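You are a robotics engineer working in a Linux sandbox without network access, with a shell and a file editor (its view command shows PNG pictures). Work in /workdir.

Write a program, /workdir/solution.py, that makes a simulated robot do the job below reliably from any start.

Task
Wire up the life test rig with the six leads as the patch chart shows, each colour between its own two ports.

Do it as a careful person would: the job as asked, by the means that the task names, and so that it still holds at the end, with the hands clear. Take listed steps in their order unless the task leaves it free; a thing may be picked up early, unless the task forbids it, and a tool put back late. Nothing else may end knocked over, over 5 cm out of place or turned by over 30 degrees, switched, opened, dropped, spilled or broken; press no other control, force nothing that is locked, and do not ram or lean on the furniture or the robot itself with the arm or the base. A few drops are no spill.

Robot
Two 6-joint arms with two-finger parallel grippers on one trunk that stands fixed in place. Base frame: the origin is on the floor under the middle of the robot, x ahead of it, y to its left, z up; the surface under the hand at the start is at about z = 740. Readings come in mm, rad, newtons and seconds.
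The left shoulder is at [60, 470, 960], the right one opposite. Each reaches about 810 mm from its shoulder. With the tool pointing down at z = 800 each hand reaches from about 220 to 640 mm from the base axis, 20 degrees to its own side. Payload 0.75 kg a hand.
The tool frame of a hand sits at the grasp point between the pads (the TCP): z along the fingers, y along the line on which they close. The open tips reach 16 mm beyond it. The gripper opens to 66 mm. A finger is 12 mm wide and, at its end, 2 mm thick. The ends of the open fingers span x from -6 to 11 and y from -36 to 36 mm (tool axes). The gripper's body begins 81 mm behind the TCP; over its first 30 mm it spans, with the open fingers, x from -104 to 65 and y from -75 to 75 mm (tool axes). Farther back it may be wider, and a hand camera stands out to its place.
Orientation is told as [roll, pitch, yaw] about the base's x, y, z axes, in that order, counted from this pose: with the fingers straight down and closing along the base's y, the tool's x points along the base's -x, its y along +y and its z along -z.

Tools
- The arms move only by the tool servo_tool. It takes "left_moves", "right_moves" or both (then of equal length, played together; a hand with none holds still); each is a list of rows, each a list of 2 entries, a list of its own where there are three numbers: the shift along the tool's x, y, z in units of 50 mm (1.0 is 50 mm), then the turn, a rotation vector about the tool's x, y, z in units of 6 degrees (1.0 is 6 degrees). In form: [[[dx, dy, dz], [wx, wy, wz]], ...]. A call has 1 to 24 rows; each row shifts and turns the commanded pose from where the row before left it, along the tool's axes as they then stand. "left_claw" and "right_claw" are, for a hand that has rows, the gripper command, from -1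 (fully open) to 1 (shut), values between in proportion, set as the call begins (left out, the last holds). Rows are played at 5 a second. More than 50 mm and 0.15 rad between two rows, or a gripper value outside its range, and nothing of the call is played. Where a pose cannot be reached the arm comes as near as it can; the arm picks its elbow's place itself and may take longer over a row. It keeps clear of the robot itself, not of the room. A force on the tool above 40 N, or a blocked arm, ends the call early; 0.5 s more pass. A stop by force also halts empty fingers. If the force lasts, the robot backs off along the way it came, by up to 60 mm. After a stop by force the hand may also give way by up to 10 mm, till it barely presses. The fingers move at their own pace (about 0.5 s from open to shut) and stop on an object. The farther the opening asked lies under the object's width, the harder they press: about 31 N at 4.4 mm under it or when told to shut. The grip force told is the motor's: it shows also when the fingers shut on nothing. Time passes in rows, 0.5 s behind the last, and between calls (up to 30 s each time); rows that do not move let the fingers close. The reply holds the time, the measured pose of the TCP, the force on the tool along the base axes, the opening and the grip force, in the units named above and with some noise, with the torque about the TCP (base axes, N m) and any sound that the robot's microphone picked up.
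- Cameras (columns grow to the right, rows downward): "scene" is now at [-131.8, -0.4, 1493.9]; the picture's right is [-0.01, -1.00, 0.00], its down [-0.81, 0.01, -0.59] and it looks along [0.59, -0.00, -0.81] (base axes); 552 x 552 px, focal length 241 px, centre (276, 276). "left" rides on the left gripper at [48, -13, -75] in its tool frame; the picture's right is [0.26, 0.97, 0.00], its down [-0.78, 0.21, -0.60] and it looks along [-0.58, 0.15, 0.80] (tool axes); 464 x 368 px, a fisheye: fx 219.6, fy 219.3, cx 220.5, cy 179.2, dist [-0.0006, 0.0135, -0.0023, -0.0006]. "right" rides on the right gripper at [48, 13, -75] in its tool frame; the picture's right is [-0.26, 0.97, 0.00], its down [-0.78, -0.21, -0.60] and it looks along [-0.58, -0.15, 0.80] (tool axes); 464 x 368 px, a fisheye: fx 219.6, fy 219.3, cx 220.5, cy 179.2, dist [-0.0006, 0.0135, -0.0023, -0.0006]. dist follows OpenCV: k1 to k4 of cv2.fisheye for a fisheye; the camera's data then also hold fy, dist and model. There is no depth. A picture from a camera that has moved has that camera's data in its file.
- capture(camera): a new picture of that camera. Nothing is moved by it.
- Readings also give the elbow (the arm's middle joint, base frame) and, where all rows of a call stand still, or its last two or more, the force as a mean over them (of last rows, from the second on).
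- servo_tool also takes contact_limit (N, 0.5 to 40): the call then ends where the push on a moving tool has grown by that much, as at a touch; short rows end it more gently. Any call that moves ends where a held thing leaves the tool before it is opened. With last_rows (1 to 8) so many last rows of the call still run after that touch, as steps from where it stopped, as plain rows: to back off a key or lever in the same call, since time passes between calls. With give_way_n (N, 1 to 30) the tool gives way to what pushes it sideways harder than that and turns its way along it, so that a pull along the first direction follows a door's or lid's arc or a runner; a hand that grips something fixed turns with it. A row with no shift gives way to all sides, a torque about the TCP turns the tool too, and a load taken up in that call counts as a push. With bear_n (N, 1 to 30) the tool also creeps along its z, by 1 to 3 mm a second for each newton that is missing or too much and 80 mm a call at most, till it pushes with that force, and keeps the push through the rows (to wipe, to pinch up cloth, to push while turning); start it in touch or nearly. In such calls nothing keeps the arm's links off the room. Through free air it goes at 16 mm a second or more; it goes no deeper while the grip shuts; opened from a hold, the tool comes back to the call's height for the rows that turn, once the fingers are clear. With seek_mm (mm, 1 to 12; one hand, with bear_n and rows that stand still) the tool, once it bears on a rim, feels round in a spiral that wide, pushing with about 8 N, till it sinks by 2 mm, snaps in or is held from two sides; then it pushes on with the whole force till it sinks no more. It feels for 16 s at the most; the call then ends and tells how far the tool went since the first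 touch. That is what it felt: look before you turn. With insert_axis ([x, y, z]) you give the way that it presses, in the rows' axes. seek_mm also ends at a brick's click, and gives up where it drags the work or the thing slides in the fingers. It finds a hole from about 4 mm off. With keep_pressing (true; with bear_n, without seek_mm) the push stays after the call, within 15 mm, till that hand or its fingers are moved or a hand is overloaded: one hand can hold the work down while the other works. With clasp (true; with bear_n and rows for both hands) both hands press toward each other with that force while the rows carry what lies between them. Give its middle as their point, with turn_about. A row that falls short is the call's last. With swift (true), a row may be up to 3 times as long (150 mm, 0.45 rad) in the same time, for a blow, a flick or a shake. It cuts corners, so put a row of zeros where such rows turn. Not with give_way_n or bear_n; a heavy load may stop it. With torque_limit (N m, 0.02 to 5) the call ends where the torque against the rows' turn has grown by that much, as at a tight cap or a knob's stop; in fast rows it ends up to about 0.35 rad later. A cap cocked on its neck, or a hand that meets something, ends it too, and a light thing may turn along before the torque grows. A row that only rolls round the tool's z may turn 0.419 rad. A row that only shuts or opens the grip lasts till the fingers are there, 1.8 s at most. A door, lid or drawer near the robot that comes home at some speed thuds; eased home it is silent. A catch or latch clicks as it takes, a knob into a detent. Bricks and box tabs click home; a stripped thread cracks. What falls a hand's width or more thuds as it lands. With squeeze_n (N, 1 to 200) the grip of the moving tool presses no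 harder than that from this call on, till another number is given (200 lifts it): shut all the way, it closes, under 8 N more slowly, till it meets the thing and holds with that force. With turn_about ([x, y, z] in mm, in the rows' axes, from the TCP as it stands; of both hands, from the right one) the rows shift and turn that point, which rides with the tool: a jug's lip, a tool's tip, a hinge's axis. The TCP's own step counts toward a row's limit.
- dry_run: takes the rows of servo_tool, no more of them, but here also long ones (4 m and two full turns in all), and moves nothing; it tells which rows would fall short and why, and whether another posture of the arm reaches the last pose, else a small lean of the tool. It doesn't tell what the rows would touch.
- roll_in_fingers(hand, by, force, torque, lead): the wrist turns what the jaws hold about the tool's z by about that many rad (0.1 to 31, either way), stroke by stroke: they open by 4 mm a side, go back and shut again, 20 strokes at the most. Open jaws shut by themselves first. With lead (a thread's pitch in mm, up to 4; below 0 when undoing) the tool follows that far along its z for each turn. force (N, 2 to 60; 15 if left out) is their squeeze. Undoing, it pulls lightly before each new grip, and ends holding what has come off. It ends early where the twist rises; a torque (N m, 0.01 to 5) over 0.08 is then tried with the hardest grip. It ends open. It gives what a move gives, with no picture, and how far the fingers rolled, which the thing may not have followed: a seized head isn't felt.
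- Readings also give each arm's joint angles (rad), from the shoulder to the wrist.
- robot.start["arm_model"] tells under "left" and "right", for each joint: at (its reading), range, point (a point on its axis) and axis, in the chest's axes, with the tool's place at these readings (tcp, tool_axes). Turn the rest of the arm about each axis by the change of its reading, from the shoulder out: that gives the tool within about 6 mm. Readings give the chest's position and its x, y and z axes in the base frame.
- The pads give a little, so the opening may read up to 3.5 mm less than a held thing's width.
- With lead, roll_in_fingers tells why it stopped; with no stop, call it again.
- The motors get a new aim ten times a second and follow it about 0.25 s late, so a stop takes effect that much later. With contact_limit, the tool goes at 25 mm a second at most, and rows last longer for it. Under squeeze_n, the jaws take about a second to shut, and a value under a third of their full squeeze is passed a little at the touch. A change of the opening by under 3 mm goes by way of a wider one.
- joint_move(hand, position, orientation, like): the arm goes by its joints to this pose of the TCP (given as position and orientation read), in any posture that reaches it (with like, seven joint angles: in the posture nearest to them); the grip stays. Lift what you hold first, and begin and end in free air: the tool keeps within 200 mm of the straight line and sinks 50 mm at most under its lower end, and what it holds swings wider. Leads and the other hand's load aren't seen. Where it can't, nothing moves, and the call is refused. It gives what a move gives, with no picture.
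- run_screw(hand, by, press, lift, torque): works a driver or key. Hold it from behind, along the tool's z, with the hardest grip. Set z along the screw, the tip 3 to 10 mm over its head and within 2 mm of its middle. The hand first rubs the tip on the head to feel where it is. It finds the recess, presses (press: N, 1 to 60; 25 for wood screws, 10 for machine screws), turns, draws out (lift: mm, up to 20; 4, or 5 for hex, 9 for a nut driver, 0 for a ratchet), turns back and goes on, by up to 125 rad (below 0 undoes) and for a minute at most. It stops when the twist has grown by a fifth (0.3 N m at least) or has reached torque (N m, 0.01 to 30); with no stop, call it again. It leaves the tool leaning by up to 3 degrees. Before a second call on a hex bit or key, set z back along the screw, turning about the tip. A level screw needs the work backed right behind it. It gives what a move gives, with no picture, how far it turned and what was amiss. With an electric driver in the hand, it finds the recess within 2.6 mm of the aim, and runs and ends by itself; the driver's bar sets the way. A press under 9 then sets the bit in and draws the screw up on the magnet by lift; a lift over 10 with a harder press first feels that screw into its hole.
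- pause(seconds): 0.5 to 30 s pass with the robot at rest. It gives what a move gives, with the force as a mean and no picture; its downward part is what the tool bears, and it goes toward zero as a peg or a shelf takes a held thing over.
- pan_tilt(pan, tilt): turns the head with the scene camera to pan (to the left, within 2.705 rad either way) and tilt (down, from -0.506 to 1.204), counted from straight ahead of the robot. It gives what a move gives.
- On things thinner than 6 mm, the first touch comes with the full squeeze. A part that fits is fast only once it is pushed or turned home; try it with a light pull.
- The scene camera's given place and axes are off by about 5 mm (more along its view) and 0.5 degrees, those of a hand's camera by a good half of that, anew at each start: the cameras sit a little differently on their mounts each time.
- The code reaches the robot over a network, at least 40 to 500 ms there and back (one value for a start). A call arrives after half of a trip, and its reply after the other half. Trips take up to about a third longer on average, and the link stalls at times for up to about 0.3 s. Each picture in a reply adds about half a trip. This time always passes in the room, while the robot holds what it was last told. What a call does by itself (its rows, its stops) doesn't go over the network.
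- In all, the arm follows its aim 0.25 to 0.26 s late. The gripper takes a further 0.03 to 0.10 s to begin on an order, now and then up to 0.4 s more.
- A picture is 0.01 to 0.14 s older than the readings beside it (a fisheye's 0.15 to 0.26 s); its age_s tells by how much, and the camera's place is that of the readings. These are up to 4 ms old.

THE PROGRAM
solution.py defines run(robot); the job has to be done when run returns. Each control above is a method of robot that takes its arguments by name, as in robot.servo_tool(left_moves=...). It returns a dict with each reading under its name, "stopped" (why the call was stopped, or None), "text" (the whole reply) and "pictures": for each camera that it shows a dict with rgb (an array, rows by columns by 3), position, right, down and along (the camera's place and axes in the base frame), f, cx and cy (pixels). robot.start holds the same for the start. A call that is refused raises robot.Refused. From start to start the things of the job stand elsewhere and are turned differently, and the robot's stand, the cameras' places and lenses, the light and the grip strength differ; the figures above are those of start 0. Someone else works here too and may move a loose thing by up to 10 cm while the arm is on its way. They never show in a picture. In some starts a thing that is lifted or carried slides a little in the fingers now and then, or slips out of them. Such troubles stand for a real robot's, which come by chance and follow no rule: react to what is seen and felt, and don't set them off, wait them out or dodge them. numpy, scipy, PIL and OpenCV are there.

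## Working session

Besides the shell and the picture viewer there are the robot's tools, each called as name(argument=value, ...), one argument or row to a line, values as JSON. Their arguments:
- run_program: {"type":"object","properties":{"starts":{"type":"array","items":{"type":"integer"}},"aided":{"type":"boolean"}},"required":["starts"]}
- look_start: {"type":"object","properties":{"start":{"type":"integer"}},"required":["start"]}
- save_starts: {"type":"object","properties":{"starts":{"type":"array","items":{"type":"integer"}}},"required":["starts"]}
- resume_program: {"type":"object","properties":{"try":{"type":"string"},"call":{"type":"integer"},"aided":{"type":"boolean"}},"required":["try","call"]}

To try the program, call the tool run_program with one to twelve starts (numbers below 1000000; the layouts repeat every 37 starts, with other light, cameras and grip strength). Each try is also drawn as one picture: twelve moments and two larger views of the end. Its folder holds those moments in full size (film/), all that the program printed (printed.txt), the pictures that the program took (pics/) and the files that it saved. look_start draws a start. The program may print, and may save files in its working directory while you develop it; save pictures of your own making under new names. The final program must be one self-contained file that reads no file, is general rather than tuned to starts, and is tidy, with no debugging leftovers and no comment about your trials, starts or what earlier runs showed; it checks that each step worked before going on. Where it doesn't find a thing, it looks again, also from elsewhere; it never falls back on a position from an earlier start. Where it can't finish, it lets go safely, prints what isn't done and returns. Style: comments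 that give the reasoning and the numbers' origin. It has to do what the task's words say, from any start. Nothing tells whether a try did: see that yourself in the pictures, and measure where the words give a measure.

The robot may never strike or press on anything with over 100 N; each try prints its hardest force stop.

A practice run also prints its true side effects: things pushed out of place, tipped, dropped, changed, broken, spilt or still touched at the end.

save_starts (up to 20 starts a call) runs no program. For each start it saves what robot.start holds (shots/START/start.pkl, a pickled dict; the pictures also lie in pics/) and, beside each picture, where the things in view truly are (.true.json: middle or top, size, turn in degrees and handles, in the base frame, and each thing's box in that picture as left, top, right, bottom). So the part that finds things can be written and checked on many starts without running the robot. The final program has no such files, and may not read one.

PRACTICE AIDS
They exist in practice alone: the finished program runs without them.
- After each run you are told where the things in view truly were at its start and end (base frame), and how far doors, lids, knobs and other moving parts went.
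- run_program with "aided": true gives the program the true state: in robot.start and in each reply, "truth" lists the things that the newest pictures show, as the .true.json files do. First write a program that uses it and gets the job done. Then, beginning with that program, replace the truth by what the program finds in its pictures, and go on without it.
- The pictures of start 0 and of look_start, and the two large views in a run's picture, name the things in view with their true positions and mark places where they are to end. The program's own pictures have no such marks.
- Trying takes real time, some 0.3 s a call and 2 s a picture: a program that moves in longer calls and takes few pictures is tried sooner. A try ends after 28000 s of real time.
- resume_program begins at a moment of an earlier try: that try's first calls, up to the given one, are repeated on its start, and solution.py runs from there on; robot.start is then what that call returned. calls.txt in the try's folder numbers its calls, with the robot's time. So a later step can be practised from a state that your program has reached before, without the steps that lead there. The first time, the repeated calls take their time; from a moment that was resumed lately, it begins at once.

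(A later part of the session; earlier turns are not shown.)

```bash
cd /workdir && cat src/j_insert.py
```

```text
# ---------------------------------------------------------------------------
# Plugging in. A port takes the pin from about 1.5 mm off, and a joint that is
# asked for a small step sticks and then slips by more than that. So turn and
# elbow are set above the panel, and the shoulder alone brings the pin down.
# ---------------------------------------------------------------------------
SHOULDER = np.eye(6)[1]
ABOVE = 12.0  # height of the pin for looking and lining up; the arm's height scatters by 3 mm
BESIDE = 11.0  # from a port's middle to the plain panel: its ring has a radius of 7 mm
# How far the shoulder's aim lies above that of a descent, for it to stand and to rise.
STANDING, RISING = 0.018, 0.04


class PinGuess:
    """How far the pin may truly be from where it seems, ahead of the camera and to its left. The camera sees
    the panel at 23 degrees, so that a pixel is 1.3 mm ahead and 0.5 mm across. Each miss narrows that down."""

    def __init__(self, ray):
        self.axes, self.offsets = rot_z(bearing(ray)), level_grid((0, 0), (6, 4), 0, 0.25)
        self.odds = (1 + np.sum((self.offsets[..., :2] / [2.4, 1.6]) ** 2, -1)) ** -3

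    def best(self):
        # The port's mouth and the scatter of a descent together spread a try over about 1 mm.
        return self.axes @ self.offsets.reshape(-1, 3)[ndimage.gaussian_filter(self.odds, 4, mode="constant").argmax()]

    def missed(self, seeming):
        """Take in that the pin stood on the panel when it seemed to be this far from the port."""
        apart = norm((seeming @ self.axes + self.offsets)[..., :2], axis=-1)
        self.odds *= 1 - 0.85 * np.exp(-(apart / 1.4) ** 4)


class Insertion:
    """The way of a held plug into a socket. `goal` is the socket's place as this arm's readings count."""

    def __init__(self, cell, arm, socket, grip):
        self.cell, self.arm, self.socket, self.grip, self.goal = cell, arm, socket, grip, socket.place
        self.posture = self.choose_posture()
        self.lead = LEAD[1].copy()  # aim less reading: after a stroke, and for the shoulder after a descent
        # While the shoulder goes down, the elbow slips inward and the turn follows the roll of the forearm.
        self.drift = rot_z(bearing(self.goal - arm.shoulder)) @ [-0.9, 0.6 + 0.5 * np.sign(self.posture[3]), 0]
        self.eye = None  # the camera's place in the latest picture
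        self.idle = LEAD[1].copy()  # aim less reading at which the lowered pin would just not press
        self.snaps = cell.link.snaps

    def choose_posture(self):
        posture = upright_posture(self.cell.bench, self.arm, self.socket, self.grip)
        if posture is None or not LEAN - 0.4 < self.grip.lean < LEAN + 0.14:
            raise Trouble("the plug sits askew in the fingers")
        return posture

    def tip(self, q=None):
        return self.arm.point(self.grip.tip, q)

    def depth(self):
        return (self.goal - self.tip())[2]

    def snapped(self):
        return self.cell.link.snaps > self.snaps

    def swung(self, q, height):
        """These joint angles with the shoulder turned so that the pin is this high above the panel."""
        tip = self.tip(q)
        return q + SHOULDER * (tip[2] - self.goal[2] - height) / norm((tip - self.arm.shoulder)[:2])

    def over(self, place, height):
        """Joint angles with the plug upright over a place on the panel."""
        return self.swung(self.arm.bring(self.posture, self.grip.tip, place, self.grip.upright, -UP, (1, 1, 1, 0.3, 1, 1)), height)

    def beside(self):
        """The places on the panel to either side of the port, as far as the hand has room there."""
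        across = BESIDE * self.arm.pose(self.posture)[1][:, 1]
        places = [self.goal + across * self.arm.sign, self.goal - across * self.arm.sign]
        rooms = [min(self.cell.bench.clearance(self.arm, *self.arm.pose(self.over(place, 0)), 14), 6) for place in places]
        return [place for room, place in sorted(zip(rooms, places), key=lambda pair: -pair[0]) if room > 0 or room == max(rooms)]

    def play(self, way, **options):
        stopped = self.arm.play(way, **options)
        if self.arm.reading("opening") < 8:
            raise Trouble("the plug slipped out of the fingers")
        return stopped

    def approach(self, via=()):
        self.cell.travel(self.arm, self.over(self.beside()[0], ABOVE + 3), via=via)
        self.lead[1] = self.idle[1] = np.clip(self.arm.lead[1, 1], -0.016, 0.0)
        self.snaps = self.cell.link.snaps
        self.sight()
        self.measure((5, 1.5), 0.3, 20)
        self.straighten()

    def sight(self):
        """Take a picture and place the port by the print round it. The plug is in the same picture, so that the
        arm's own errors drop out."""
        tag(self.socket.colour, self.grip)
        view, box = self.arm.look(), self.socket.box
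        for boxes, shift, turn in ((self.cell.bench.boxes, 2, 0.015), ([box], 3, 0.03), (self.cell.bench.boxes, 4, 0.04)):
            true, found = locate(view, boxes, shift, turn, box) or (None, [])
            if sum(match[0] is box for match in found) >= 2:
                break
        else:
            # With most of the print hidden, a few clear marks near the port will do.
            found = [match for match in match_marks(view, [box], 14) if match[3] > 0.75]
            true = found and view.moved(view_change(view, found, 2, 0.012))
            note("  few marks", len(found))
        goal = view.position + view.axes @ true.axes.T @ (self.socket.place - true.position) if true else None
        if goal is None or norm(goal - self.socket.place) > 9:
            note("  unseen", goal)
            self.cell.jolted = True
            raise Trouble("the panel is not where it was")
        self.goal, self.eye = goal, view.position
        self.grip.take(view, *self.arm.pose())

    def measure(self, *freedom):  # DEV
        contrast = self.grip.measure(*freedom)  # DEV
        note("sight goal", self.goal - self.socket.place, "tip", self.grip.tip, self.grip.lean - LEAN, contrast, "off", self.off(self.tip()))  # DEV

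    def off(self, p):  # DEV
        return (p - self.goal) @ rot_z(bearing(self.arm.pose()[1][:, 2]))  # DEV

    def straighten(self):
        """Set the plug upright if it has turned out to lean by more than the port forgives."""
        if norm(self.arm.pose()[1] @ self.grip.upright + UP) > 0.09:
            note("  straighten")
            self.posture = self.choose_posture()
            self.arm.move(self.swung(self.arm.q, ABOVE + 3), self.over(self.tip() * [1, 1, 0] + self.goal[2] * UP, ABOVE + 3), step=10)
            self.sight()

    def feel(self):
        """Set the pin on the panel beside the port. A picture tells the direction to its tip but hardly the
        distance; now the tip is where that line meets the panel. Gives False if it stands on something else."""
        grip = self.grip
        for place in self.beside():
            self.line_up(place, 2.5)
            self.lower(5)
            if self.depth() > 2.5:
                self.lower(4)
            self.sight()
            self.measure((3, 1), 0.15, 20)
            farther = norm(self.tip() - self.eye) * self.depth() / (self.tip() - self.eye)[2]
            note("FEEL", farther)
            # A cable under the pin makes it seem 10 mm farther.
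            if -13 < farther < 6:
                grip.tip += farther * unit(grip.tip - grip.view.position)
                self.measure((1, 0.6), 0.12, 0)
                grip.tip += (grip.tip - grip.view.position) * self.depth() / (self.tip() - self.eye)[2]
                self.straighten()
                return True
        return False

    def line_up(self, target, tolerance=0.7):
        """Set turn and elbow so that the shoulder will swing the pin on to a place on the panel.

        A stroke that is run again ends within about 0.7 mm of the same place, so it is repeated
        with its end corrected by a part of what it missed.
        """
        arm, back, target = self.arm, np.array([-0.014, 0, -0.026, 0, 0, 0]), target - self.drift
        for k in range(7):
            miss = self.tip(self.swung(arm.q, 0)) - target
            note("  miss", self.off(miss + self.goal)[:2], -self.depth())
            if norm(miss[:2]) < tolerance + 0.15 * k and self.depth() < -3:
                return
            want = self.swung(arm.bring(arm.q, self.grip.tip, target), ABOVE - 2)
            if k:
                self.lead[[0, 2]] = np.clip(self.lead + 0.65 * (want - arm.q), LEAD[1] - 0.02, LEAD[1] + 0.02)[[0, 2]]
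            aim = np.r_[(want + self.lead)[:3] - STANDING * SHOULDER[:3], arm.aim[3:]]
            first = aim + SHOULDER * np.interp(want[1] - arm.q[1], (-0.006, -0.003, 0.008, 0.012), (STANDING - RISING, 0, 0, STANDING))
            # The pin leaves the panel before it moves along it.
            lift = [arm.aim + SHOULDER * (first - arm.aim)] if self.depth() > -3 else []
            if self.play(lift + [first + back] * 2 + [aim + back * t for t in (0.55, 0.3, 0.1, 0)]):
                self.cell.jolted = True
                raise Trouble("the hand met something")
        if norm((self.tip(self.swung(arm.q, 0)) - target)[:2]) > 4:
            raise Trouble("something holds the hand off the port")

    def lower(self, force):
        """Bring the pin down by the shoulder alone, till it presses with about this force. If it comes to rest
        above the panel, friction may hold back more than was thought; that is borne out if it then goes on."""
        arm, lead, steps = self.arm, self.idle[1], (0.45, 0.65, 0.8, 0.9, 1)
        self.idle = np.where(SHOULDER, lead, arm.aim - arm.q)
        for _ in range(3):
            before = self.depth()
            goal = arm.pushing(self.swung(arm.q, min(-before, 0)), self.grip.tip, -force * UP)[1] + lead
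            self.play([arm.aim + SHOULDER * (goal - arm.aim[1]) * t for t in steps])
            note("  entry", self.off(self.tip()), lead * 1000)
            if self.depth() < before + 0.7:
                break
            self.idle[1] = lead
            if self.depth() > -0.8:
                break
            lead, steps = min((arm.aim - arm.q)[1], lead + 0.012, 0.02), (0.7, 1)

    def push(self, drift, force=6.0):
        """Push, harder step by step, till the plug snaps in (at about 9 N) or sinks no more.

        A plug pivots in the fingers, and jams in the port once it leans. So the hand is held over the port:
        where it entered, but for the share `drift` of its offset, which is put down to the plug's lean.
        """
        arm, trim = self.arm, 0.0
        forward = unit(arm.pose()[1][:, 2] * [1, 1, 0])
        entry = (self.tip() - self.goal) @ forward
        for _ in range(8):
            before, q, snapped = self.depth(), arm.q, self.snapped()
            # Till the port has caught the pin, steering would only slide it over the panel.
            if before > 1.5:
                miss = entry * np.interp(before, (3, 7), (1, 1 - drift)) - (self.tip() - self.goal) @ forward
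                trim = np.clip(trim + 0.6 * miss, -2.5, 2.5)
                q = arm.bring(q, self.grip.tip, self.tip() - 3 * UP + (miss + trim) * forward, self.grip.upright, -UP, np.ones(6))
            aim = arm.pushing(q, self.grip.tip, -force * UP) + self.idle - [0, 0, 0.004, 0, 0, 0]
            stopped = self.play(list(np.linspace(arm.aim, aim, 3)[1:]))
            note("  push", force, self.off(self.tip()), stopped or "")
            if snapped or stopped or not -2 < self.depth() < PIN + 4:
                return
            if self.snapped():
                force = max(force + 2, 11)
            # The rim's funnel may still guide a pin that has sunk into it; the plain panel does not.
            elif self.depth() < before + 0.8 and force >= (6 if self.depth() < 0.4 else 12 if self.depth() < 3 else 15):
                return
            else:
                force = min(force + 3, 15)

    def ease(self):
        """Stop pressing, and hold the plug so lightly for a moment that the port sets it straight."""
        self.play([self.arm.rest()] * 2)
        try:
            self.play([self.arm.aim] * 4, opening=0, squeeze_n=1.5)
        finally:
            self.arm.play([self.arm.aim] * 2, opening=0, squeeze_n=200)
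        note("  eased", self.off(self.tip()))

    def pull(self):
        """Draw the pin straight out. Gives False if the plug holds against a light pull."""
        arm = self.arm
        self.play([arm.rest()] * 2)
        # An aim 26 mm above the soft arm pulls with 10 to 15 N.
        for _ in range(3):
            if self.depth() > -4:
                above = np.r_[self.tip()[:2], self.goal[2] + ABOVE]
                arm.move(arm.bring(arm.q, self.grip.tip, above, self.grip.upright, -UP, np.ones(6)), step=6)
                note("  pull", self.off(self.tip()))
        return self.depth() < 8

    def sweep(self):
        """Wipe cables off the port with the pin: to either side, then away from the arm. Each stroke
        passes 5 mm beside the hole, and ends where the plug's body clears what it has pushed."""
        arm, outward = self.arm, unit((self.goal - self.arm.shoulder) * [1, 1, 0])
        for turn in (np.pi / 2, -np.pi / 2, 0):
            way, beside = rot_z(turn) @ outward, -5 * (outward if turn else np.cross(UP, outward))
            self.line_up(self.goal + beside - 6 * way, 1.5)
            self.lower(2)
            if self.depth() < 2:
                stroke = [arm.bring(arm.q, self.grip.tip, self.tip() + length * way) for length in range(4, 27, 4)]
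                self.play([arm.aim + q - arm.q for q in stroke if self.cell.bench.clearance(arm, *arm.pose(q), 12) > 0] or [arm.aim])
                note("  swept", self.off(self.tip()))
            arm.move(self.swung(arm.q, ABOVE))

    def standing(self):
        """How far the plug's body stands above the panel, given that its pin is in the port."""
        self.sight()
        self.measure((5, 1), 0.09, 20)
        ray = self.tip() - self.eye
        return PIN + self.eye[2] + ray[2] * norm((self.goal - self.eye)[:2]) / norm(ray[:2]) - self.goal[2]

    def peck(self, guess):
        """Try the likeliest place for the port. Gives how deep the pin went."""
        self.line_up(self.goal - guess.best())
        self.lower(3)
        entry = self.tip() - self.goal
        self.push(0.4)
        for _ in range(2):
            if not self.snapped() and 5 < self.depth() < PIN + 4:
                self.ease()
                self.push(0.0)
        note("PECK", 0, self.snapped(), self.depth(), "seen", entry @ guess.axes, guess.best() @ guess.axes, 0)
        if -2 < self.depth() < 3:
            guess.missed(entry)
        return self.depth()

    def run(self):
        guess, sweeps, trust = PinGuess(self.tip() - self.eye), 0, 0
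        for _ in range(8):
            if not trust and not self.feel():
                depth = -np.inf
            else:
                depth, trust = self.peck(guess), (trust or 3) - 1
            if self.snapped():
                return self.release()
            if -2 < depth < 3:
                continue
            # Neither on the panel nor home: the plug has shifted in the fingers, or a cable is in the way.
            if not self.pull():
                standing = self.standing()
                note("FAST", standing)
                if standing < 2.5:
                    return self.release()
                self.ease()
                self.pull()
                break
            if not -2 < depth < 7.5:
                if sweeps == 2 or depth > PIN + 4:
                    break
                self.sweep()
                sweeps += 1
            trust = 0
            self.sight()
            self.measure((5, 1), 0.3, 29)
            self.straighten()
        self.arm.move(self.swung(self.arm.q, ABOVE))
        raise Trouble("the plug does not go in")

    def release(self):
        """See the plug home, which the snap may come 3 mm short of, and let go of it."""
        arm = self.arm
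        self.socket.filled, self.cell.held = True, None
        try:
            for force in (17, 21):
                self.play([arm.rest()])
                standing = self.standing()
                note("standing", standing)
                if standing < 1.3:
                    break
                self.ease()
                self.push(0.0, force)
        finally:
            arm.play([arm.rest()] * 2, opening=22)
            # The fingers leave along themselves, so that they slide out from under the cable.
            tcp, axes = arm.pose()
            arm.move(arm.bring(arm.q, np.zeros(3), tcp - 40 * axes[:, 2] + 15 * UP), step=15)
```

```bash
cd /workdir && cat src/c_box.py src/d_survey.py; cat dev.py
```

```text
class Box:
    """One of the three units. Its own axes: x to the back, y to the left, origin mid-panel."""

    def __init__(self, name, size, pitch, row, ports, ink):
        self.name, self.size, self.ink = name, np.array(size, float), ink
        middle = (len(ports) - 1) / 2
        self.ports = {p: np.array([row, (middle - i) * pitch, 0.0]) for i, p in enumerate(ports)}
        self.pose = np.zeros(3)  # x, y and yaw
        # A mark is a word, a port or a display: letters under 2.5 mm apart run together.
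        words = cv2.dilate((ink > 0.5).astype(np.uint8), np.ones((1, int(2.5 * INK_SCALE)), np.uint8))
        self.marks = []
        for x, y, w, h, _ in cv2.connectedComponentsWithStats(words)[2][1:]:
            centre = (np.array(ink.shape) / 2 - [y + h / 2, x + w / 2]) / INK_SCALE
            self.marks.append((np.r_[centre, 0.0], np.array([h + 5 * INK_SCALE, w + 2.5 * INK_SCALE, 0]) / 2 / INK_SCALE))

    @property
    def top(self):
        return TABLE + self.size[2]

    def to_base(self, points, pose=None):
        x, y, yaw = self.pose if pose is None else pose
        return np.asarray(points) @ rot_z(yaw).T + [x, y, self.top]

    def to_own(self, points):
        return (np.asarray(points) - [*self.pose[:2], self.top]) @ rot_z(self.pose[2])

    def port(self, name):
        return self.to_base(self.ports[name])

    def distance(self, points):
        """How far points lie outside the box's outline, seen from above (negative inside)."""
        over = np.abs(self.to_own(points)[..., :2]) - self.size[:2] / 2
        return norm(np.maximum(over, 0), axis=-1) + np.minimum(over.max(-1), 0)

    def ink_at(self, own):
        place = (np.array(self.ink.shape) - 1) / 2 - own[..., :2] * INK_SCALE
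        return cv2.remap(self.ink, place[..., ::-1].astype(np.float32), None, cv2.INTER_LINEAR)


def vertex(a, b, c):
    return float(np.clip((a - c) / (2 * (a - 2 * b + c) - 1e-9), -0.5, 0.5))


def peak_of(score, y, x):
    """The place of a local maximum, to a fraction of a pixel."""
    return np.array([x + vertex(*score[y, x - 1:x + 2]), y + vertex(*score[y - 1:y + 2, x])])


RING = np.array([[a, b, 0] for a in (-1, 0, 1) for b in (-1, 0, 1) if a or b], float)


def match_marks(view, boxes, reach, keep=1):
    """Look for each mark within `reach` pixels of where this view should show it.

    Gives (box, the mark's place on it, pixel, correlation), for up to `keep` places a mark.
    A mark that a finger, a lead or a plug covers correlates badly and drops out.
    """
    border = reach + 2
    grey = cv2.copyMakeBorder(cv2.GaussianBlur(view.grey(), (0, 0), 0.6), *[border] * 4, cv2.BORDER_REPLICATE)
    found = []
    for box in boxes:
        if view.position[2] < box.top + 15:
            continue
        for centre, half in box.marks:
            outline = view.pixels(box.to_base(centre + RING * half))
            if not view.shows(outline, 1).all() or min(cv2.minAreaRect(outline.astype(np.float32))[1]) < 4.5:
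                continue
            (x0, y0), (x1, y1) = np.floor(outline.min(0)).astype(int), np.ceil(outline.max(0)).astype(int) + 1
            fine = 2 if (x1 - x0) * (y1 - y0) > 900 else 4
            grid = np.meshgrid(*[(np.arange(a * fine, b * fine) + 0.5) / fine - 0.5 for a, b in ((x0, x1), (y0, y1))])
            own = box.to_own(view.on_level(np.stack(grid, -1), box.top))
            inside = np.all(np.abs(own - centre)[..., :2] < half[:2], -1).astype(np.float32)
            patch, mask = (cv2.resize(a, (x1 - x0, y1 - y0), interpolation=cv2.INTER_AREA)
                           for a in (box.ink_at(own) * inside, inside))
            patch = 1 - cv2.GaussianBlur(patch, (0, 0), 0.85, borderType=cv2.BORDER_CONSTANT)
            area = grey[y0 + 1:y1 + 2 * border - 1, x0 + 1:x1 + 2 * border - 1]
            score = cv2.matchTemplate(area, patch, cv2.TM_CCOEFF_NORMED, mask=(mask > 0.7).astype(np.float32))
            score = np.nan_to_num(score, nan=0, posinf=0, neginf=0)
            tops = (score == cv2.dilate(score, np.ones((5, 5)))) & (score > 0.62) & (score < 1.001)
            places = sorted(np.argwhere(tops[1:-1, 1:-1]) + 1, key=lambda p: -score[p[0], p[1]])
            for y, x in places[:keep]:
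                pixel = view.pixels(box.to_base(centre)) + peak_of(score, y, x) - (reach + 1)
                found.append((box, centre, pixel, float(score[y, x])))
    return found


def pixel_error(correlation):
    """A clean match is good to a quarter pixel; a partly covered one to about one."""
    return 0.2 + 3.0 * (1 - np.asarray(correlation))


def solve(residuals, spread, start=None, rounds=8, scale=2.0):
    """Least squares with a Gaussian prior round zero, in which outliers count less and less.

    `residuals` gives one row per observation, in units of its error; `spread` holds the
    prior's standard deviations.
    """
    spread = np.asarray(spread, float)
    x = np.zeros(len(spread)) if start is None else np.array(start, float) / spread
    for k in range(rounds):
        r = residuals(x * spread)
        jac = np.stack([(residuals((x + 1e-3 * e) * spread) - r) / 1e-3 for e in np.eye(len(x))], -1)
        width = scale * max(1, 2 ** (rounds - 4 - k))
        weight = 1 / (1 + (r * r).mean(1) / width ** 2)
        info = np.einsum("n,nki,nkj->ij", weight, jac, jac) + np.eye(len(x))
        x = x - np.linalg.solve(info, np.einsum("n,nki,nk->i", weight, jac, r) + x)
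    return x * spread


def common_turn(view, found, tolerance):
    """The turn of the camera that most matches agree on, tried from pairs of them."""
    want = unit(np.array([b.to_base(c) for b, c, _, _ in found]) - view.position)
    seen = view.rays([f[2] for f in found])
    mark = np.unique(want.round(6), axis=0, return_inverse=True)[1].ravel()
    worth = np.array([f[3] for f in found]) - 0.5
    best, answer = 0, None
    pairs = np.argwhere(np.triu((np.abs(np.arccos(np.clip(want @ want.T, -1, 1)) - np.arccos(np.clip(seen @ seen.T, -1, 1)))
                                 < tolerance) & (want @ want.T < np.cos(0.12))))
    for pair in sorted(pairs, key=lambda p: -worth[p].sum())[:600]:
        u, _, vt = np.linalg.svd(want[pair].T @ seen[pair])
        turn = u @ np.diag([1, 1, np.linalg.det(u @ vt)]) @ vt
        fit = worth * np.maximum(0, 1 - (norm(seen @ turn.T - want, axis=1) / tolerance) ** 2)
        total = ndimage.maximum(fit, mark, np.unique(mark)).sum()
        if total > best and np.trace(turn) > 1 + 2 * np.cos(0.3):
            best, answer = total, (vector_of(turn), [f for f, w in zip(found, fit) if w > 0])
    return answer


def view_change(view, found, shift, turn, start=None, trust=None):
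    """The change of a view's pose that brings these matches into place; `shift` and `turn` tell how far
    off it may be. With `trust`, marks on other boxes than that one count less, because the boxes' places
    are known less well than their print."""
    points, pixels = np.array([b.to_base(c) for b, c, _, _ in found]), np.array([f[2] for f in found])
    error = np.array([[pixel_error(f[3]) + 0.4 * (trust is not None and f[0] is not trust)] for f in found])
    return solve(lambda change: (view.moved(change).pixels(points) - pixels) / error, np.repeat([shift, turn], 3), start)


def locate(view, boxes, shift, turn, trust=None):
    """Correct a view's pose by the print on the boxes. Gives the corrected view and the matches that
    bear it out, or None."""
    reach = int(view.focal[0] * (2.5 * turn + 2 * shift / 120)) + 3
    found = match_marks(view, boxes, min(reach, 60), keep=3)
    agreed = common_turn(view, found, 0.02 + shift / 400) if len(found) > 2 else None
    if agreed is None:
        return None
    change, found = np.r_[0, 0, 0, agreed[0]], agreed[1]
    for reach in (7, 3, 2, 0):
        if len(found) < 3:
            return None
        change = view_change(view, found, shift, turn, change, trust)
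        if reach:
            found = match_marks(view.moved(change), boxes, reach)
    view = view.moved(change)
    found = [f for f in found if norm(view.pixels(f[0].to_base(f[1])) - f[2]) < 1.5]
    return (view, found) if len(found) >= 4 else None


def level_grid(centre, half, z, step):
    """Points of a level rectangle, laid out as a map: x up, y to the left."""
    xs, ys = (c + np.arange(h, -h - 1e-6, -step) for c, h in zip(centre, half))
    return np.stack(np.broadcast_arrays(xs[:, None], ys[None, :], float(z)), -1)


def spot_box(view, box, around=(520, 0, 0), reach=(200, 380, 0.6), step=2.5):
    """Find a box's panel in a picture of the head camera, within `reach` of a pose. Gives the correlation and the pose."""
    grid = level_grid(around[:2], np.add(reach[:2], step * (box.size[1] / 2 // step + 12)), box.top, step)
    seen = np.log(view.sample(view.grey(), grid) + 10)
    # Only the print is compared, not the light that falls on it.
    seen = seen - cv2.GaussianBlur(seen, (0, 0), 12 / step)
    best = (-1.0, None)
    patch = level_grid((0, 0), [step * (box.size[1] / 2 // step + 12)] * 2, 0, step / 4)
    for yaw in around[2] + np.arange(-reach[2], reach[2] + 0.01, 0.03):
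        own = patch @ rot_z(yaw)
        over = (np.abs(own[..., :2]) - box.size[:2] / 2).max(-1)
        # Ink gives back about a fifth of the panel's light, what lies round it about half; the
        # camera's pixels are about 4 mm wide there.
        light = np.where(over < 0, 1 - 0.8 * box.ink_at(own), 0.5).astype(np.float32)
        light = np.log(cv2.GaussianBlur(light, (0, 0), 2.6 * 4 / step)[::4, ::4])
        light, mask = light - cv2.GaussianBlur(light, (0, 0), 12 / step), (over < 3)[::4, ::4].astype(np.float32)
        score = np.nan_to_num(cv2.matchTemplate(seen, light, cv2.TM_CCOEFF_NORMED, mask=mask), nan=0, posinf=0, neginf=0)
        y, x = np.unravel_index(score.argmax(), score.shape)
        if best[0] < score[y, x] < 1:
            best = (float(score[y, x]), np.r_[grid[y + len(light) // 2, x + len(light) // 2, :2], yaw])
    return best
class Survey:
    """The boxes' poses and both arms' errors, fitted together to the print seen by the hands."""

    def __init__(self, boxes, arms):
        self.boxes, self.arms, self.sights = boxes, arms, []
        self.first = np.array([b.pose for b in boxes])
        self.estimate = np.zeros(3 * len(boxes) + len(arms) * len(ARM_SPREAD))

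    def add(self, arm, view, found):
        owners = np.array([self.boxes.index(f[0]) for f in found])
        own, pixels = np.array([f[1] for f in found]), np.array([f[2] for f in found])
        points = np.array([b.to_base(c) for b, c, _, _ in found])
        # Beyond the fitted errors a camera's pose scatters by about 1 mm and 0.3 degrees, which
        # moves all marks of one picture together.
        scatter = np.stack([(view.moved(d).pixels(points) - view.pixels(points)).ravel()
                            for d in np.diag([1.0] * 3 + [0.005] * 3)], -1)
        cov = np.diag(np.repeat(pixel_error([f[3] for f in found]), 2) ** 2) + scatter @ scatter.T
        self.sights.append((arm, arm.q.copy(), view.picture, owners, own, pixels, np.linalg.inv(np.linalg.cholesky(cov))))

    def split(self, x):
        return self.first + x[:self.first.size].reshape(-1, 3), x[self.first.size:].reshape(len(self.arms), -1)

    def misses(self, x):
        poses, errors = self.split(x)
        rows = []
        for arm, q, picture, owners, own, pixels, whiten in self.sights:
            points = np.stack([b.to_base(own, p) for b, p in zip(self.boxes, poses)])[owners, np.arange(len(own))]
            seen = arm.view(picture, q, errors[self.arms.index(arm)]).pixels(points)
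            rows.append((whiten @ (seen - pixels).ravel()).reshape(-1, 2))
        return np.concatenate(rows)

    def fit(self, rounds=8):
        # The head camera placed the boxes to about 10 mm and 3 degrees.
        spread = np.r_[np.tile([10, 10, 0.05], len(self.boxes)), np.tile(ARM_SPREAD, len(self.arms))]
        self.estimate = solve(self.misses, spread, self.estimate, rounds)
        poses, errors = self.split(self.estimate)
        for box, pose in zip(self.boxes, poses):
            box.pose = pose
        for arm, error in zip(self.arms, errors):
            arm.error = error
import sys,time,pickle,glob,os,traceback
INK_SCALE=4
for f in sorted(glob.glob('/workdir/src/*.py')):
    exec(compile(open(f).read(),f,'exec'))
np.set_printoptions(precision=2,suppress=True,linewidth=250)
PN={'sample':['EARTH','FEED','A','B','C'],'battery':['EARTH','POS','NEG'],'counter':['COM','1','2','3']}
def mk(f='/workdir/tpl4.pkl'):
    T=pickle.load(open(f,'rb')); B=[]
    for n,o in T.items():
        b=Box(n,[o['D'],o['W'],o['H']],o['pitch'],o['row'],PN[n],o['ink']); b.pose=o['pose'].copy(); B.append(b)
    return B
def fmt(a):
    if isinstance(a,np.ndarray): return '('+' '.join(('%.0f' if abs(x)>=50 else '%.1f' if abs(x)>=3 else '%.2f')%x for x in a.ravel())+')'
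    if isinstance(a,(list,tuple)): return '['+' '.join(map(fmt,a))+']'
    if isinstance(a,(float,np.floating)): return '%.2f'%a
    return str(a)
class Cap(BaseException): pass
L=None
def note(*a):
    if L is None: return
    if a[0]=='plan': L.now=a[1]
    if a[0]=='==': L.keep()
    L.say(*a)
def tag(t,grip=None):
    if L is not None: L.tag,L.grip=t,grip
class DevLink(Link):
    def __init__(s,robot,cap=1e9):
        super().__init__(robot); s.n=0; s.k=0; s.tag=''; s.grip=None; s.now=''; s.f=open('log.txt','w'); s.pf=open('pics.pkl','wb'); s.cell=None; s.cap=cap
    def say(s,*a): print(*map(fmt,a),file=s.f,flush=True)
    def keep(s):
        c=s.cell
        st=dict(arms=[(a.error,a.lead,a.aim,a.shoulder) for a in c.arms],boxes=[b.pose for b in c.bench.boxes],chart=c.bench.chart,
                sockets=[(x.colour,x.filled) for x in c.bench.sockets],shift=c.head_shift,front=c.front,parked=[a in c.parked for a in c.arms])
        pickle.dump(st,open(f'state{s.n}.pkl','wb'))
    def call(s,name,**k):
        if s.readings['clock']>s.cap: raise Cap()
        r=super().call(name,**k); s.n+=1
        if 'left_position' in r:
            ex=[l[:150] for l in r['text'].split('\n') if l.startswith('heard') or 'out of reach' in l]
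            if 'squeeze_n' in k: ex+=[r['left_grasp_force'],r['right_grasp_force']]
            for h in('left','right'):
                if h+'_moves' in k or k.get('hand')==h:
                    s.say(f"    #{s.n} [{r['clock']}] {h[0]} n={len(k.get(h+'_moves',[]))}",np.array(r[h+'_position']),'F',np.array(r[h+'_ft_force']).round(),'op',r[h+'_opening'],('STOP '+r['stopped'][:110]) if r['stopped'] else '',ex or '')
        if name=='capture':
            p=dict(r['pictures'][k['camera']]); p['tag']=s.tag; p['cam']=k['camera']; p['truth']=r.get('truth'); p['state']={a:b for a,b in s.readings.items() if a not in('pictures','truth','text','arm_model')}
            c=s.cell; p['extra']=None
            if c:
                p['boxes']=[b.pose.copy() for b in c.bench.boxes]; p['chart']=c.bench.chart; p['filled']=[x.filled for x in c.bench.sockets]; p['job']=s.now
                if k['camera']=='scene': v=View(p).moved(c.head_shift)
                else:
                    a=c.arms[k['camera']=='right']; v=a.view(p); p['pose']=a.pose()
                    if s.grip: p['extra']=((s.now or 'red').split()[0],*a.pose(),s.grip.tip.copy(),s.grip.lean)
                p['view']=(v.position,v.axes)
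            p['rgb']=cv2.imencode('.png',p['rgb'])[1]; pickle.dump(p,s.pf); s.pf.flush()
            s.say(f'    #{s.n} pic',s.k,k['camera'],s.tag); s.k+=1; s.tag=''; s.grip=None
        return r
def restore(cell,state):
    st=pickle.load(open(state,'rb'))
    for a,x,p in zip(cell.arms,st['arms'],st['parked']):
        a.error,a.lead,a.aim,a.shoulder=x
        if p: cell.parked.add(a)
    for b,x in zip(cell.bench.boxes,st['boxes']): b.pose=x
    for b,x in zip(cell.bench.sockets,st['sockets']):
        b.colour,b.filled=x[:2]
    cell.bench.chart,cell.head_shift,cell.front=st['chart'],st['shift'],st['front']; cell.bench.rebuild()
def go(robot,cap=1e9,state=None,todo=None):
    global L
    L=link=DevLink(robot,cap); t=time.process_time()
    if 'arm_model' not in link.readings: link.readings=dict(link.readings,arm_model=pickle.load(open('/workdir/shots/0/start.pkl','rb'))['arm_model'])
    cell=link.cell=Cell(link,mk())
    try:
        if state: restore(cell,state)
        else: cell.prepare()
        (todo or Job.work)(Job(cell))
    except Cap: link.say('CAP')
    except BaseException: link.say('CRASH',traceback.format_exc())
    n=sum(x.filled for x in cell.bench.sockets)
    link.say('END',n,'t',link.readings['clock'],'cpu',time.process_time()-t)
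    print('filled',n)
```

```bash
cd /workdir && cat src/e_plug.py src/f_chart.py; cat rep.py
```

```text
# ---------------------------------------------------------------------------
# Plugs lying about. Measured in close pictures: a pin of 14 x 4 mm, a body of
# 30 x 13 x 13 mm and a tail of 10 mm, on a cable 4 mm thick.
# ---------------------------------------------------------------------------
PIN, BODY, THICK = 14.0, 30.0, 13.0
# log(red / green) and log(blue / green) of each plastic against the mat. Shade leaves them alone.
HUES = {"red": (1.1, 0.0), "yellow": (0.3, -0.95), "blue": (-0.45, 0.75), "green": (-0.65, -0.3), "grey": (0.13, 0.08)}


class Plug:
    """A plug lying flat: the middle of its body and the direction of its pin."""

    def __init__(self, colour, place, angle, score):
        self.colour, self.place, self.angle, self.score = colour, np.array(place, float), angle, score

    @property
    def tip(self):
        return self.shifted(BODY / 2 + PIN, 0).place

    def shifted(self, ahead, left):
        return Plug(self.colour, self.place + rot_z(self.angle) @ [ahead, left, 0], self.angle, self.score)


def colour_evidence(rgb, seen, step, pixel):
    """For each lead's colour, a map of how much a level view looks like it (0 to 1)."""
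    light = np.log(cv2.GaussianBlur(rgb, (0, 0), 0.6) + 6)
    hue = light[..., [0, 2]] - light[..., 1:2]
    hue -= np.median(hue[seen], axis=0)
    maps = {}
    for colour, direction in HUES.items():
        size, (u, v) = norm(direction), unit(np.array(direction))
        maps[colour] = np.clip((hue @ [u, v] - 1.2 * np.abs(hue @ [-v, u]) - min(0.04, 0.12 * size)) / (0.85 * size), 0, 1)
    # White and black share the hue of grey, and are lighter and no lighter than the mat round them.
    plain = maps.pop("grey") * np.clip(1.3 - 3 * np.max(list(maps.values()), axis=0), 0, 1)
    grey = light.mean(2)
    grey = np.where(seen, grey, np.median(grey[seen]))
    grey = (grey - cv2.medianBlur((grey * 45).astype(np.uint8), 2 * int(22 / step) + 1) / 45).astype(np.float32)
    maps["white"] = np.clip((grey - 0.05) / 0.7, 0, 1) * np.minimum(2 * plain, 1)
    # The cameras' sharpening draws a dark line, two pixels wide, round light things.
    halo = cv2.dilate(cv2.GaussianBlur(grey, (0, 0), 2.5 / step), np.ones([2 * int(2.5 * pixel / step) + 1] * 2))
    maps["black"] = plain * np.clip(0.6 - 3 * grey, 0, 1) * np.clip(2.2 - 3 * halo, 0, 1)
    return {colour: (m * seen).astype(np.float32) for colour, m in maps.items()}


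def plug_pattern(angle, step, blur, colour):
    """Maps centred on a plug's body: its shape, the part that counts, and the room before its pin."""
    own = level_grid((0, 0), [step * (44 // step)] * 2, 0, step / 2) @ rot_z(angle)
    s, t = own[..., 0], np.abs(own[..., 1])
    behind = -s - BODY / 2
    shape = (np.abs(s) < BODY / 2) & (t < THICK / 2 + 0.5) | (behind > 0) & (t < np.maximum(4 - 0.15 * behind, 2))
    # The steel pin has the hue of the white and black plugs.
    shape = shape + {"white": 0.5, "black": 0.3}.get(colour, 0) * ((s > BODY / 2) & (s < BODY / 2 + PIN) & (t < 2))
    shape = cv2.GaussianBlur(shape.astype(np.float32), (0, 0), 2 * blur / step)
    maps = shape, (s > -40) & (s < 34) & (t < 13 + blur), (s > 28) & (s < 42) & (t < 5)
    return [m[::2, ::2].ravel().astype(np.float32) for m in maps]


class Ground:
    """A level patch of a picture, as a map of the leads' colours. `cover` hides parts of it."""

    def __init__(self, view, centre, half, cover):
        self.view, z = view, TABLE + THICK / 2
        self.pixel = norm(np.r_[centre[:2], z] - view.position) / view.focal[0]
        self.step = float(np.clip(0.7 * self.pixel, 1.0, 2.2))
        self.grid = level_grid(centre[:2], np.add(half, 44), z, self.step)
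        self.seen = view.shows(view.pixels(self.grid), 2)
        coarse = self.grid[1::2, 1::2]
        # The camera's place is known to about 3 mm.
        hidden = np.any([solid.hides(view.position, coarse, 3.0) for solid in cover], axis=0).astype(np.uint8)
        self.seen &= cv2.resize(hidden, self.seen.shape[::-1], interpolation=cv2.INTER_NEAREST) == 0
        self.seen[0, 0] = True
        self.evidence = colour_evidence(view.sample(view.rgb, self.grid).astype(np.float32), self.seen, self.step, self.pixel)

    def at(self, image, points):
        cells = (self.grid[0, 0, :2] - np.asarray(points)[..., :2]) / self.step
        return ndimage.map_coordinates(image, np.moveaxis(cells, -1, 0), order=1, mode="nearest")

    def clutter(self, points, blur, but=None):
        """How much of the ground round these points is covered by leads."""
        leads = np.max([m for colour, m in self.evidence.items() if colour != but], axis=0)
        return self.at(cv2.GaussianBlur(np.clip(2 * leads - 0.3, 0, 1), (0, 0), blur / self.step), points)

    def plugs(self, colour):
        """The plugs of a colour that lie here, the likeliest first."""
        evidence, step = self.evidence[colour], self.step
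        angles = np.arange(0, 2 * np.pi, rad(10))
        shape, mask, room = np.stack([plug_pattern(a, step, 0.5 + 0.55 * self.pixel, colour) for a in angles], -1)
        edge = int(44 // step)
        windows = [np.lib.stride_tricks.sliding_window_view(m, [2 * edge + 1] * 2) for m in (evidence, self.seen.astype(np.float32))]
        places = np.argwhere(cv2.GaussianBlur(evidence, (0, 0), 4 / step)[edge:-edge, edge:-edge] > 0.2)
        scores = np.zeros((len(angles), *evidence.shape), np.float32)
        for part in np.array_split(places, len(places) // 500 + 1):
            e, v = (w[part[:, 0], part[:, 1]].reshape(len(part), len(mask)) for w in windows)
            # Correlation over the seen part only. A match counts less if it is faint, if it is half
            # hidden, or if it goes on beyond the pin, as a cable or a crack does.
            count, sum_e, sum_s = v @ mask + 1, e @ mask, v @ (shape * mask)
            together = e @ (shape * mask) - sum_e * sum_s / count
            spread_e = np.maximum(e ** 2 @ mask - sum_e ** 2 / count, 0) + 0.002 * count
            spread_s = np.maximum(v @ (shape ** 2 * mask) - sum_s ** 2 / count, 1)
            strength = np.maximum(together / spread_s, 1e-3)
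            shown = np.minimum(sum_s / (shape * mask).sum(0), count / mask.sum(0) + 0.2)
            goes_on = e @ room / (v @ room + 1) / strength
            scores[:, part[:, 0] + edge, part[:, 1] + edge] = (
                together / np.sqrt(spread_e * spread_s) * np.minimum(strength / 0.45, 1) ** 0.5
                * np.minimum(shown + 0.1, 1) * np.clip(1.05 - 0.6 * goes_on, 0.7, 1)).T
        best, found = scores.max(0), []
        for y, x in np.argwhere((best == cv2.dilate(best, np.ones([2 * int(9 / step) + 1] * 2))) & (best > 0.45)):
            k = scores[:, y, x].argmax()
            around = scores[np.arange(k - 1, k + 2) % len(angles), y - 1:y + 2, x - 1:x + 2].max(axis=(1, 2))
            angle = angles[k] + rad(10) * vertex(*around)
            place = self.grid[0, 0] - step * np.r_[peak_of(best, y, x)[::-1], 0]
            # A cable has a plug's colour and length, but leaves most of its width bare.
            body = place + corners(np.arange(-12, 13, 2), np.arange(-5, 6), (0,)) @ rot_z(angle).T
            filled = np.percentile(np.r_[self.at(evidence, body)[self.at(self.seen * 1.0, body) > 0.9], 0], 25)
            found.append(Plug(colour, place, wrap(angle), float(best[y, x] * min(0.65 + 1.2 * filled, 1))))
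        found.sort(key=lambda plug: -plug.score)
        # A weaker match that overlaps a plug is that plug's tail or pin.
        return [p for i, p in enumerate(found) if not any(
            np.all(np.abs((p.place - o.place) @ rot_z(o.angle))[:2] < [32, 10]) for o in found[:i])]


def front_edge(view, start):
    """Where the bench's dark rim, or the robot's stand before it, ends the ground in front of x = start."""
    grid = level_grid((start - 160, 0), (160, 250), TABLE, 4.0)
    rows = np.median(view.sample(view.grey(), grid), axis=1)
    dark = np.flatnonzero(rows[4:] < 0.72 * rows[:-4])
    return grid[dark[0] + 3 if len(dark) else 20, 0, 0]
# ---------------------------------------------------------------------------
# The patch chart: an A3 sheet that leans back by 30 degrees. On it, u runs to
# the left from the middle and v up from the lower edge. Each row holds a bar in
# the lead's colour and, for each end, a stripe in the box's colour and a dark
# label with the port's name.
# ---------------------------------------------------------------------------
SHEET, SHEET_LEAN = np.array([420.0, 297.0]), rad(30)
ROWS = 242.0 - 43 * np.arange(6)
LABELS, LABEL_SIZE, STRIPES = (66.0, -176.0), np.array([50.0, 31.0]), (200.0, -42.0)
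# log(red, green, blue) of the bars against the paper.
BARS = {"red": (-0.3, -1.2, -1.2), "green": (-1.0, -0.4, -0.85), "blue": (-1.1, -0.75, -0.25),
        "yellow": (0.0, -0.1, -0.75), "black": (-1.5, -1.5, -1.5), "white": (0.05, 0.05, 0.05)}
# How much a box's stripe darkens the paper's red and blue.
STRIPE_SHADE = {"battery": (-0.3, -0.3), "sample": (-0.1, -0.25), "counter": (-0.75, -0.5)}


def sheet_grid(centre, half, step):
    """Places (u, v) of a rectangle on the sheet, laid out as one reads it."""
    return np.stack(np.meshgrid(*[c + np.arange(h, -h - 1e-6, -step) for c, h in zip(centre, half)]), -1)


def on_sheet(pose, places):
    axes = rot_z(pose[2]) @ rot_y(SHEET_LEAN)
    return places @ axes[:, 1:].T + [pose[0], pose[1], TABLE]


def chart_pattern(view, step=5.0):
    """The picture and the sheet's layout, both with even light taken out, and the layout's places."""
    grey = np.log(view.grey() + 10)
    places = sheet_grid((0, 160), (230, 155), step)
    u, v = places[..., 0], places[..., 1]
    label = (np.abs(u[..., None] - LABELS).min(-1) < LABEL_SIZE[0] / 2) & (np.abs(v[..., None] - ROWS).min(-1) < LABEL_SIZE[1] / 2)
    title = (np.abs(u - 5) < 195) & (np.abs(v - 283) < 11)
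    pattern = ((np.abs(u) < SHEET[0] / 2) & (v < SHEET[1] + 5)) - label * 1.0 - title * 0.4
    pattern = cv2.GaussianBlur(pattern.astype(np.float32), (0, 0), 0.7)
    return cv2.GaussianBlur(grey, (0, 0), 0.7) - cv2.GaussianBlur(grey, (0, 0), 8), pattern - cv2.GaussianBlur(pattern, (0, 0), 32 / step), places


def spot_chart(view, behind, step=5.0):
    """Find the chart by the pattern of its labels. Gives the correlation and (x, y, yaw) of its foot."""
    grey, pattern, places = chart_pattern(view, step)
    band, best = sheet_grid((0, 160), (630, 155), step), (-1.0, None)
    for x, yaw in itertools.product(behind[0] + np.arange(0, 260, 12), np.arange(-0.35, 0.36, 0.05)):
        pose = np.array([x, behind[1], yaw])
        score = cv2.matchTemplate(view.sample(grey, on_sheet(pose, band)), pattern, cv2.TM_CCOEFF_NORMED)[0]
        if score.max() > best[0]:
            best = (score.max(), pose + (400 - step * score.argmax()) * heading(yaw + np.pi / 2))
    fit = minimize(lambda p: -np.corrcoef(view.sample(grey, on_sheet(p, places)).ravel(), pattern.ravel())[0, 1], best[1],
                   method="Nelder-Mead", options={"initial_simplex": best[1] + np.r_[np.zeros((1, 3)), np.diag([5, 4, 0.02])], "maxfev": 120})
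    return -fit.fun, fit.x


def label_of(box, port, blur):
    """How a port's label should look, a pixel to the mm: the panel's word, as large as fits."""
    centre, half = min(box.marks, key=lambda mark: norm(mark[0] - box.ports[port] - [-22, 0, 0]))
    word = box.ink_at(centre + level_grid((0, 0), half[:2], 0, 0.25))
    x, y, w, h = cv2.boundingRect((word > 0.5).astype(np.uint8))
    scale = min(43 / w, 22 / h)
    move = np.array([[scale, 0, 24.5 - scale * (x + w / 2 - 0.5)], [0, scale, 15 - scale * (y + h / 2 - 0.5)]])
    label = cv2.warpAffine(cv2.GaussianBlur(word, (0, 0), 0.5 / scale), move, (50, 31))
    return cv2.GaussianBlur(np.pad(label, 8, constant_values=1), (0, 0), blur)[10:-10, 10:-10]


def chart_evidence(view, pose, boxes):
    """How well each row's bar fits each colour, and each end's label and stripe each port."""
    light = np.log(view.rgb.astype(np.float32) + 8)

    def patch(centre, half):
        return view.sample(light, on_sheet(pose, sheet_grid(centre, half, 1.0)))

    def shade(centre, half, beside):
        return np.mean(patch(centre, half), (0, 1)) - np.median(patch(np.add(centre, beside), half), (0, 1))

    bars = np.array([shade((0, v), (25, 3), (0, 21)) for v in ROWS])
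    colours = -norm(bars[:, None] - np.array(list(BARS.values())), axis=2)
    pixel = norm(on_sheet(pose, SHEET * [0, 0.5]) - view.position) / view.focal[0]
    labels = [[label_of(box, port, k * pixel) for k in (0.45, 0.7)] for box in boxes for port in box.ports]
    shades = np.array([STRIPE_SHADE[box.name] for box in boxes for _ in box.ports])
    ports = []
    for v, (u, stripe) in itertools.product(ROWS, zip(LABELS, STRIPES)):
        seen = np.exp(patch((u, v), LABEL_SIZE / 2 + 4).mean(2))
        words = [max(cv2.matchTemplate(seen, t, cv2.TM_CCOEFF_NORMED).max() for t in pair) for pair in labels]
        ports.append(words - 0.3 * norm(shade((stripe, v + 12), (1, 2), (-25, 0))[[0, 2]] - shades, axis=1))
    return colours, np.array(ports)


def best_match(scores):
    """The best one-to-one matching of the chart's entries (one or two a row) to what they may be.
    Gives the row of each thing, and the lead over the best matching that differs in that."""
    rows = np.arange(len(scores)) * len(ROWS) // len(scores)
    entries, things = linear_sum_assignment(scores, maximize=True)
    others = []
    for row, thing in zip(rows, things):
        barred = scores.copy()
        barred[rows == row, thing] = -1e3
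        others.append(barred[linear_sum_assignment(barred, maximize=True)].sum())
    return rows[things.argsort()], scores[entries, things].sum() - max(others)
import sys,glob,re
for d in sorted(glob.glob(f'/workdir/runs/{int(sys.argv[1]):03d}_*'),key=lambda s:int(s.split('start')[-1])):
    if len(sys.argv)>2 and d.split('start')[-1] not in sys.argv[2:]: continue
    out=d.split('start')[-1]+':'; n=''
    for l in open(d+'/log.txt'):
        w=l.split()
        if l.startswith('    #'): n=w[0]
        if l.startswith('plan'): out+=f' |{n} {w[1][:3]} {w[4][0]}{w[5][:3]} '+w[6][0].upper()+('' if l.strip().endswith('None') else 'stage')
        elif l.startswith('TROUBLE'): out+=f' !!{n} '+l[8:48].strip()+'!!'
        elif l.startswith(('CRASH','END','NOTE','CAP','SHAKE','AUDIT','FAST','TANGLE')) or re.match(r'\w*Error',l): out+=' '+l.strip()[:70]
        elif l.startswith('FEEL'): out+=f' f{float(w[1]):.0f}'
        elif l.startswith('lay '): out+=' lay'
        elif l.startswith('standing'): out+=f'({float(w[1]):.0f})'
        elif l.startswith('PECK'): out+=f' ok' if w[2]=='True' else f' x{float(w[3]):.0f}'
        elif 'swept' in l: out+=' sw'
        elif 'STOP' in l: out+=' STOP'+w[0]
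    print(out)
```

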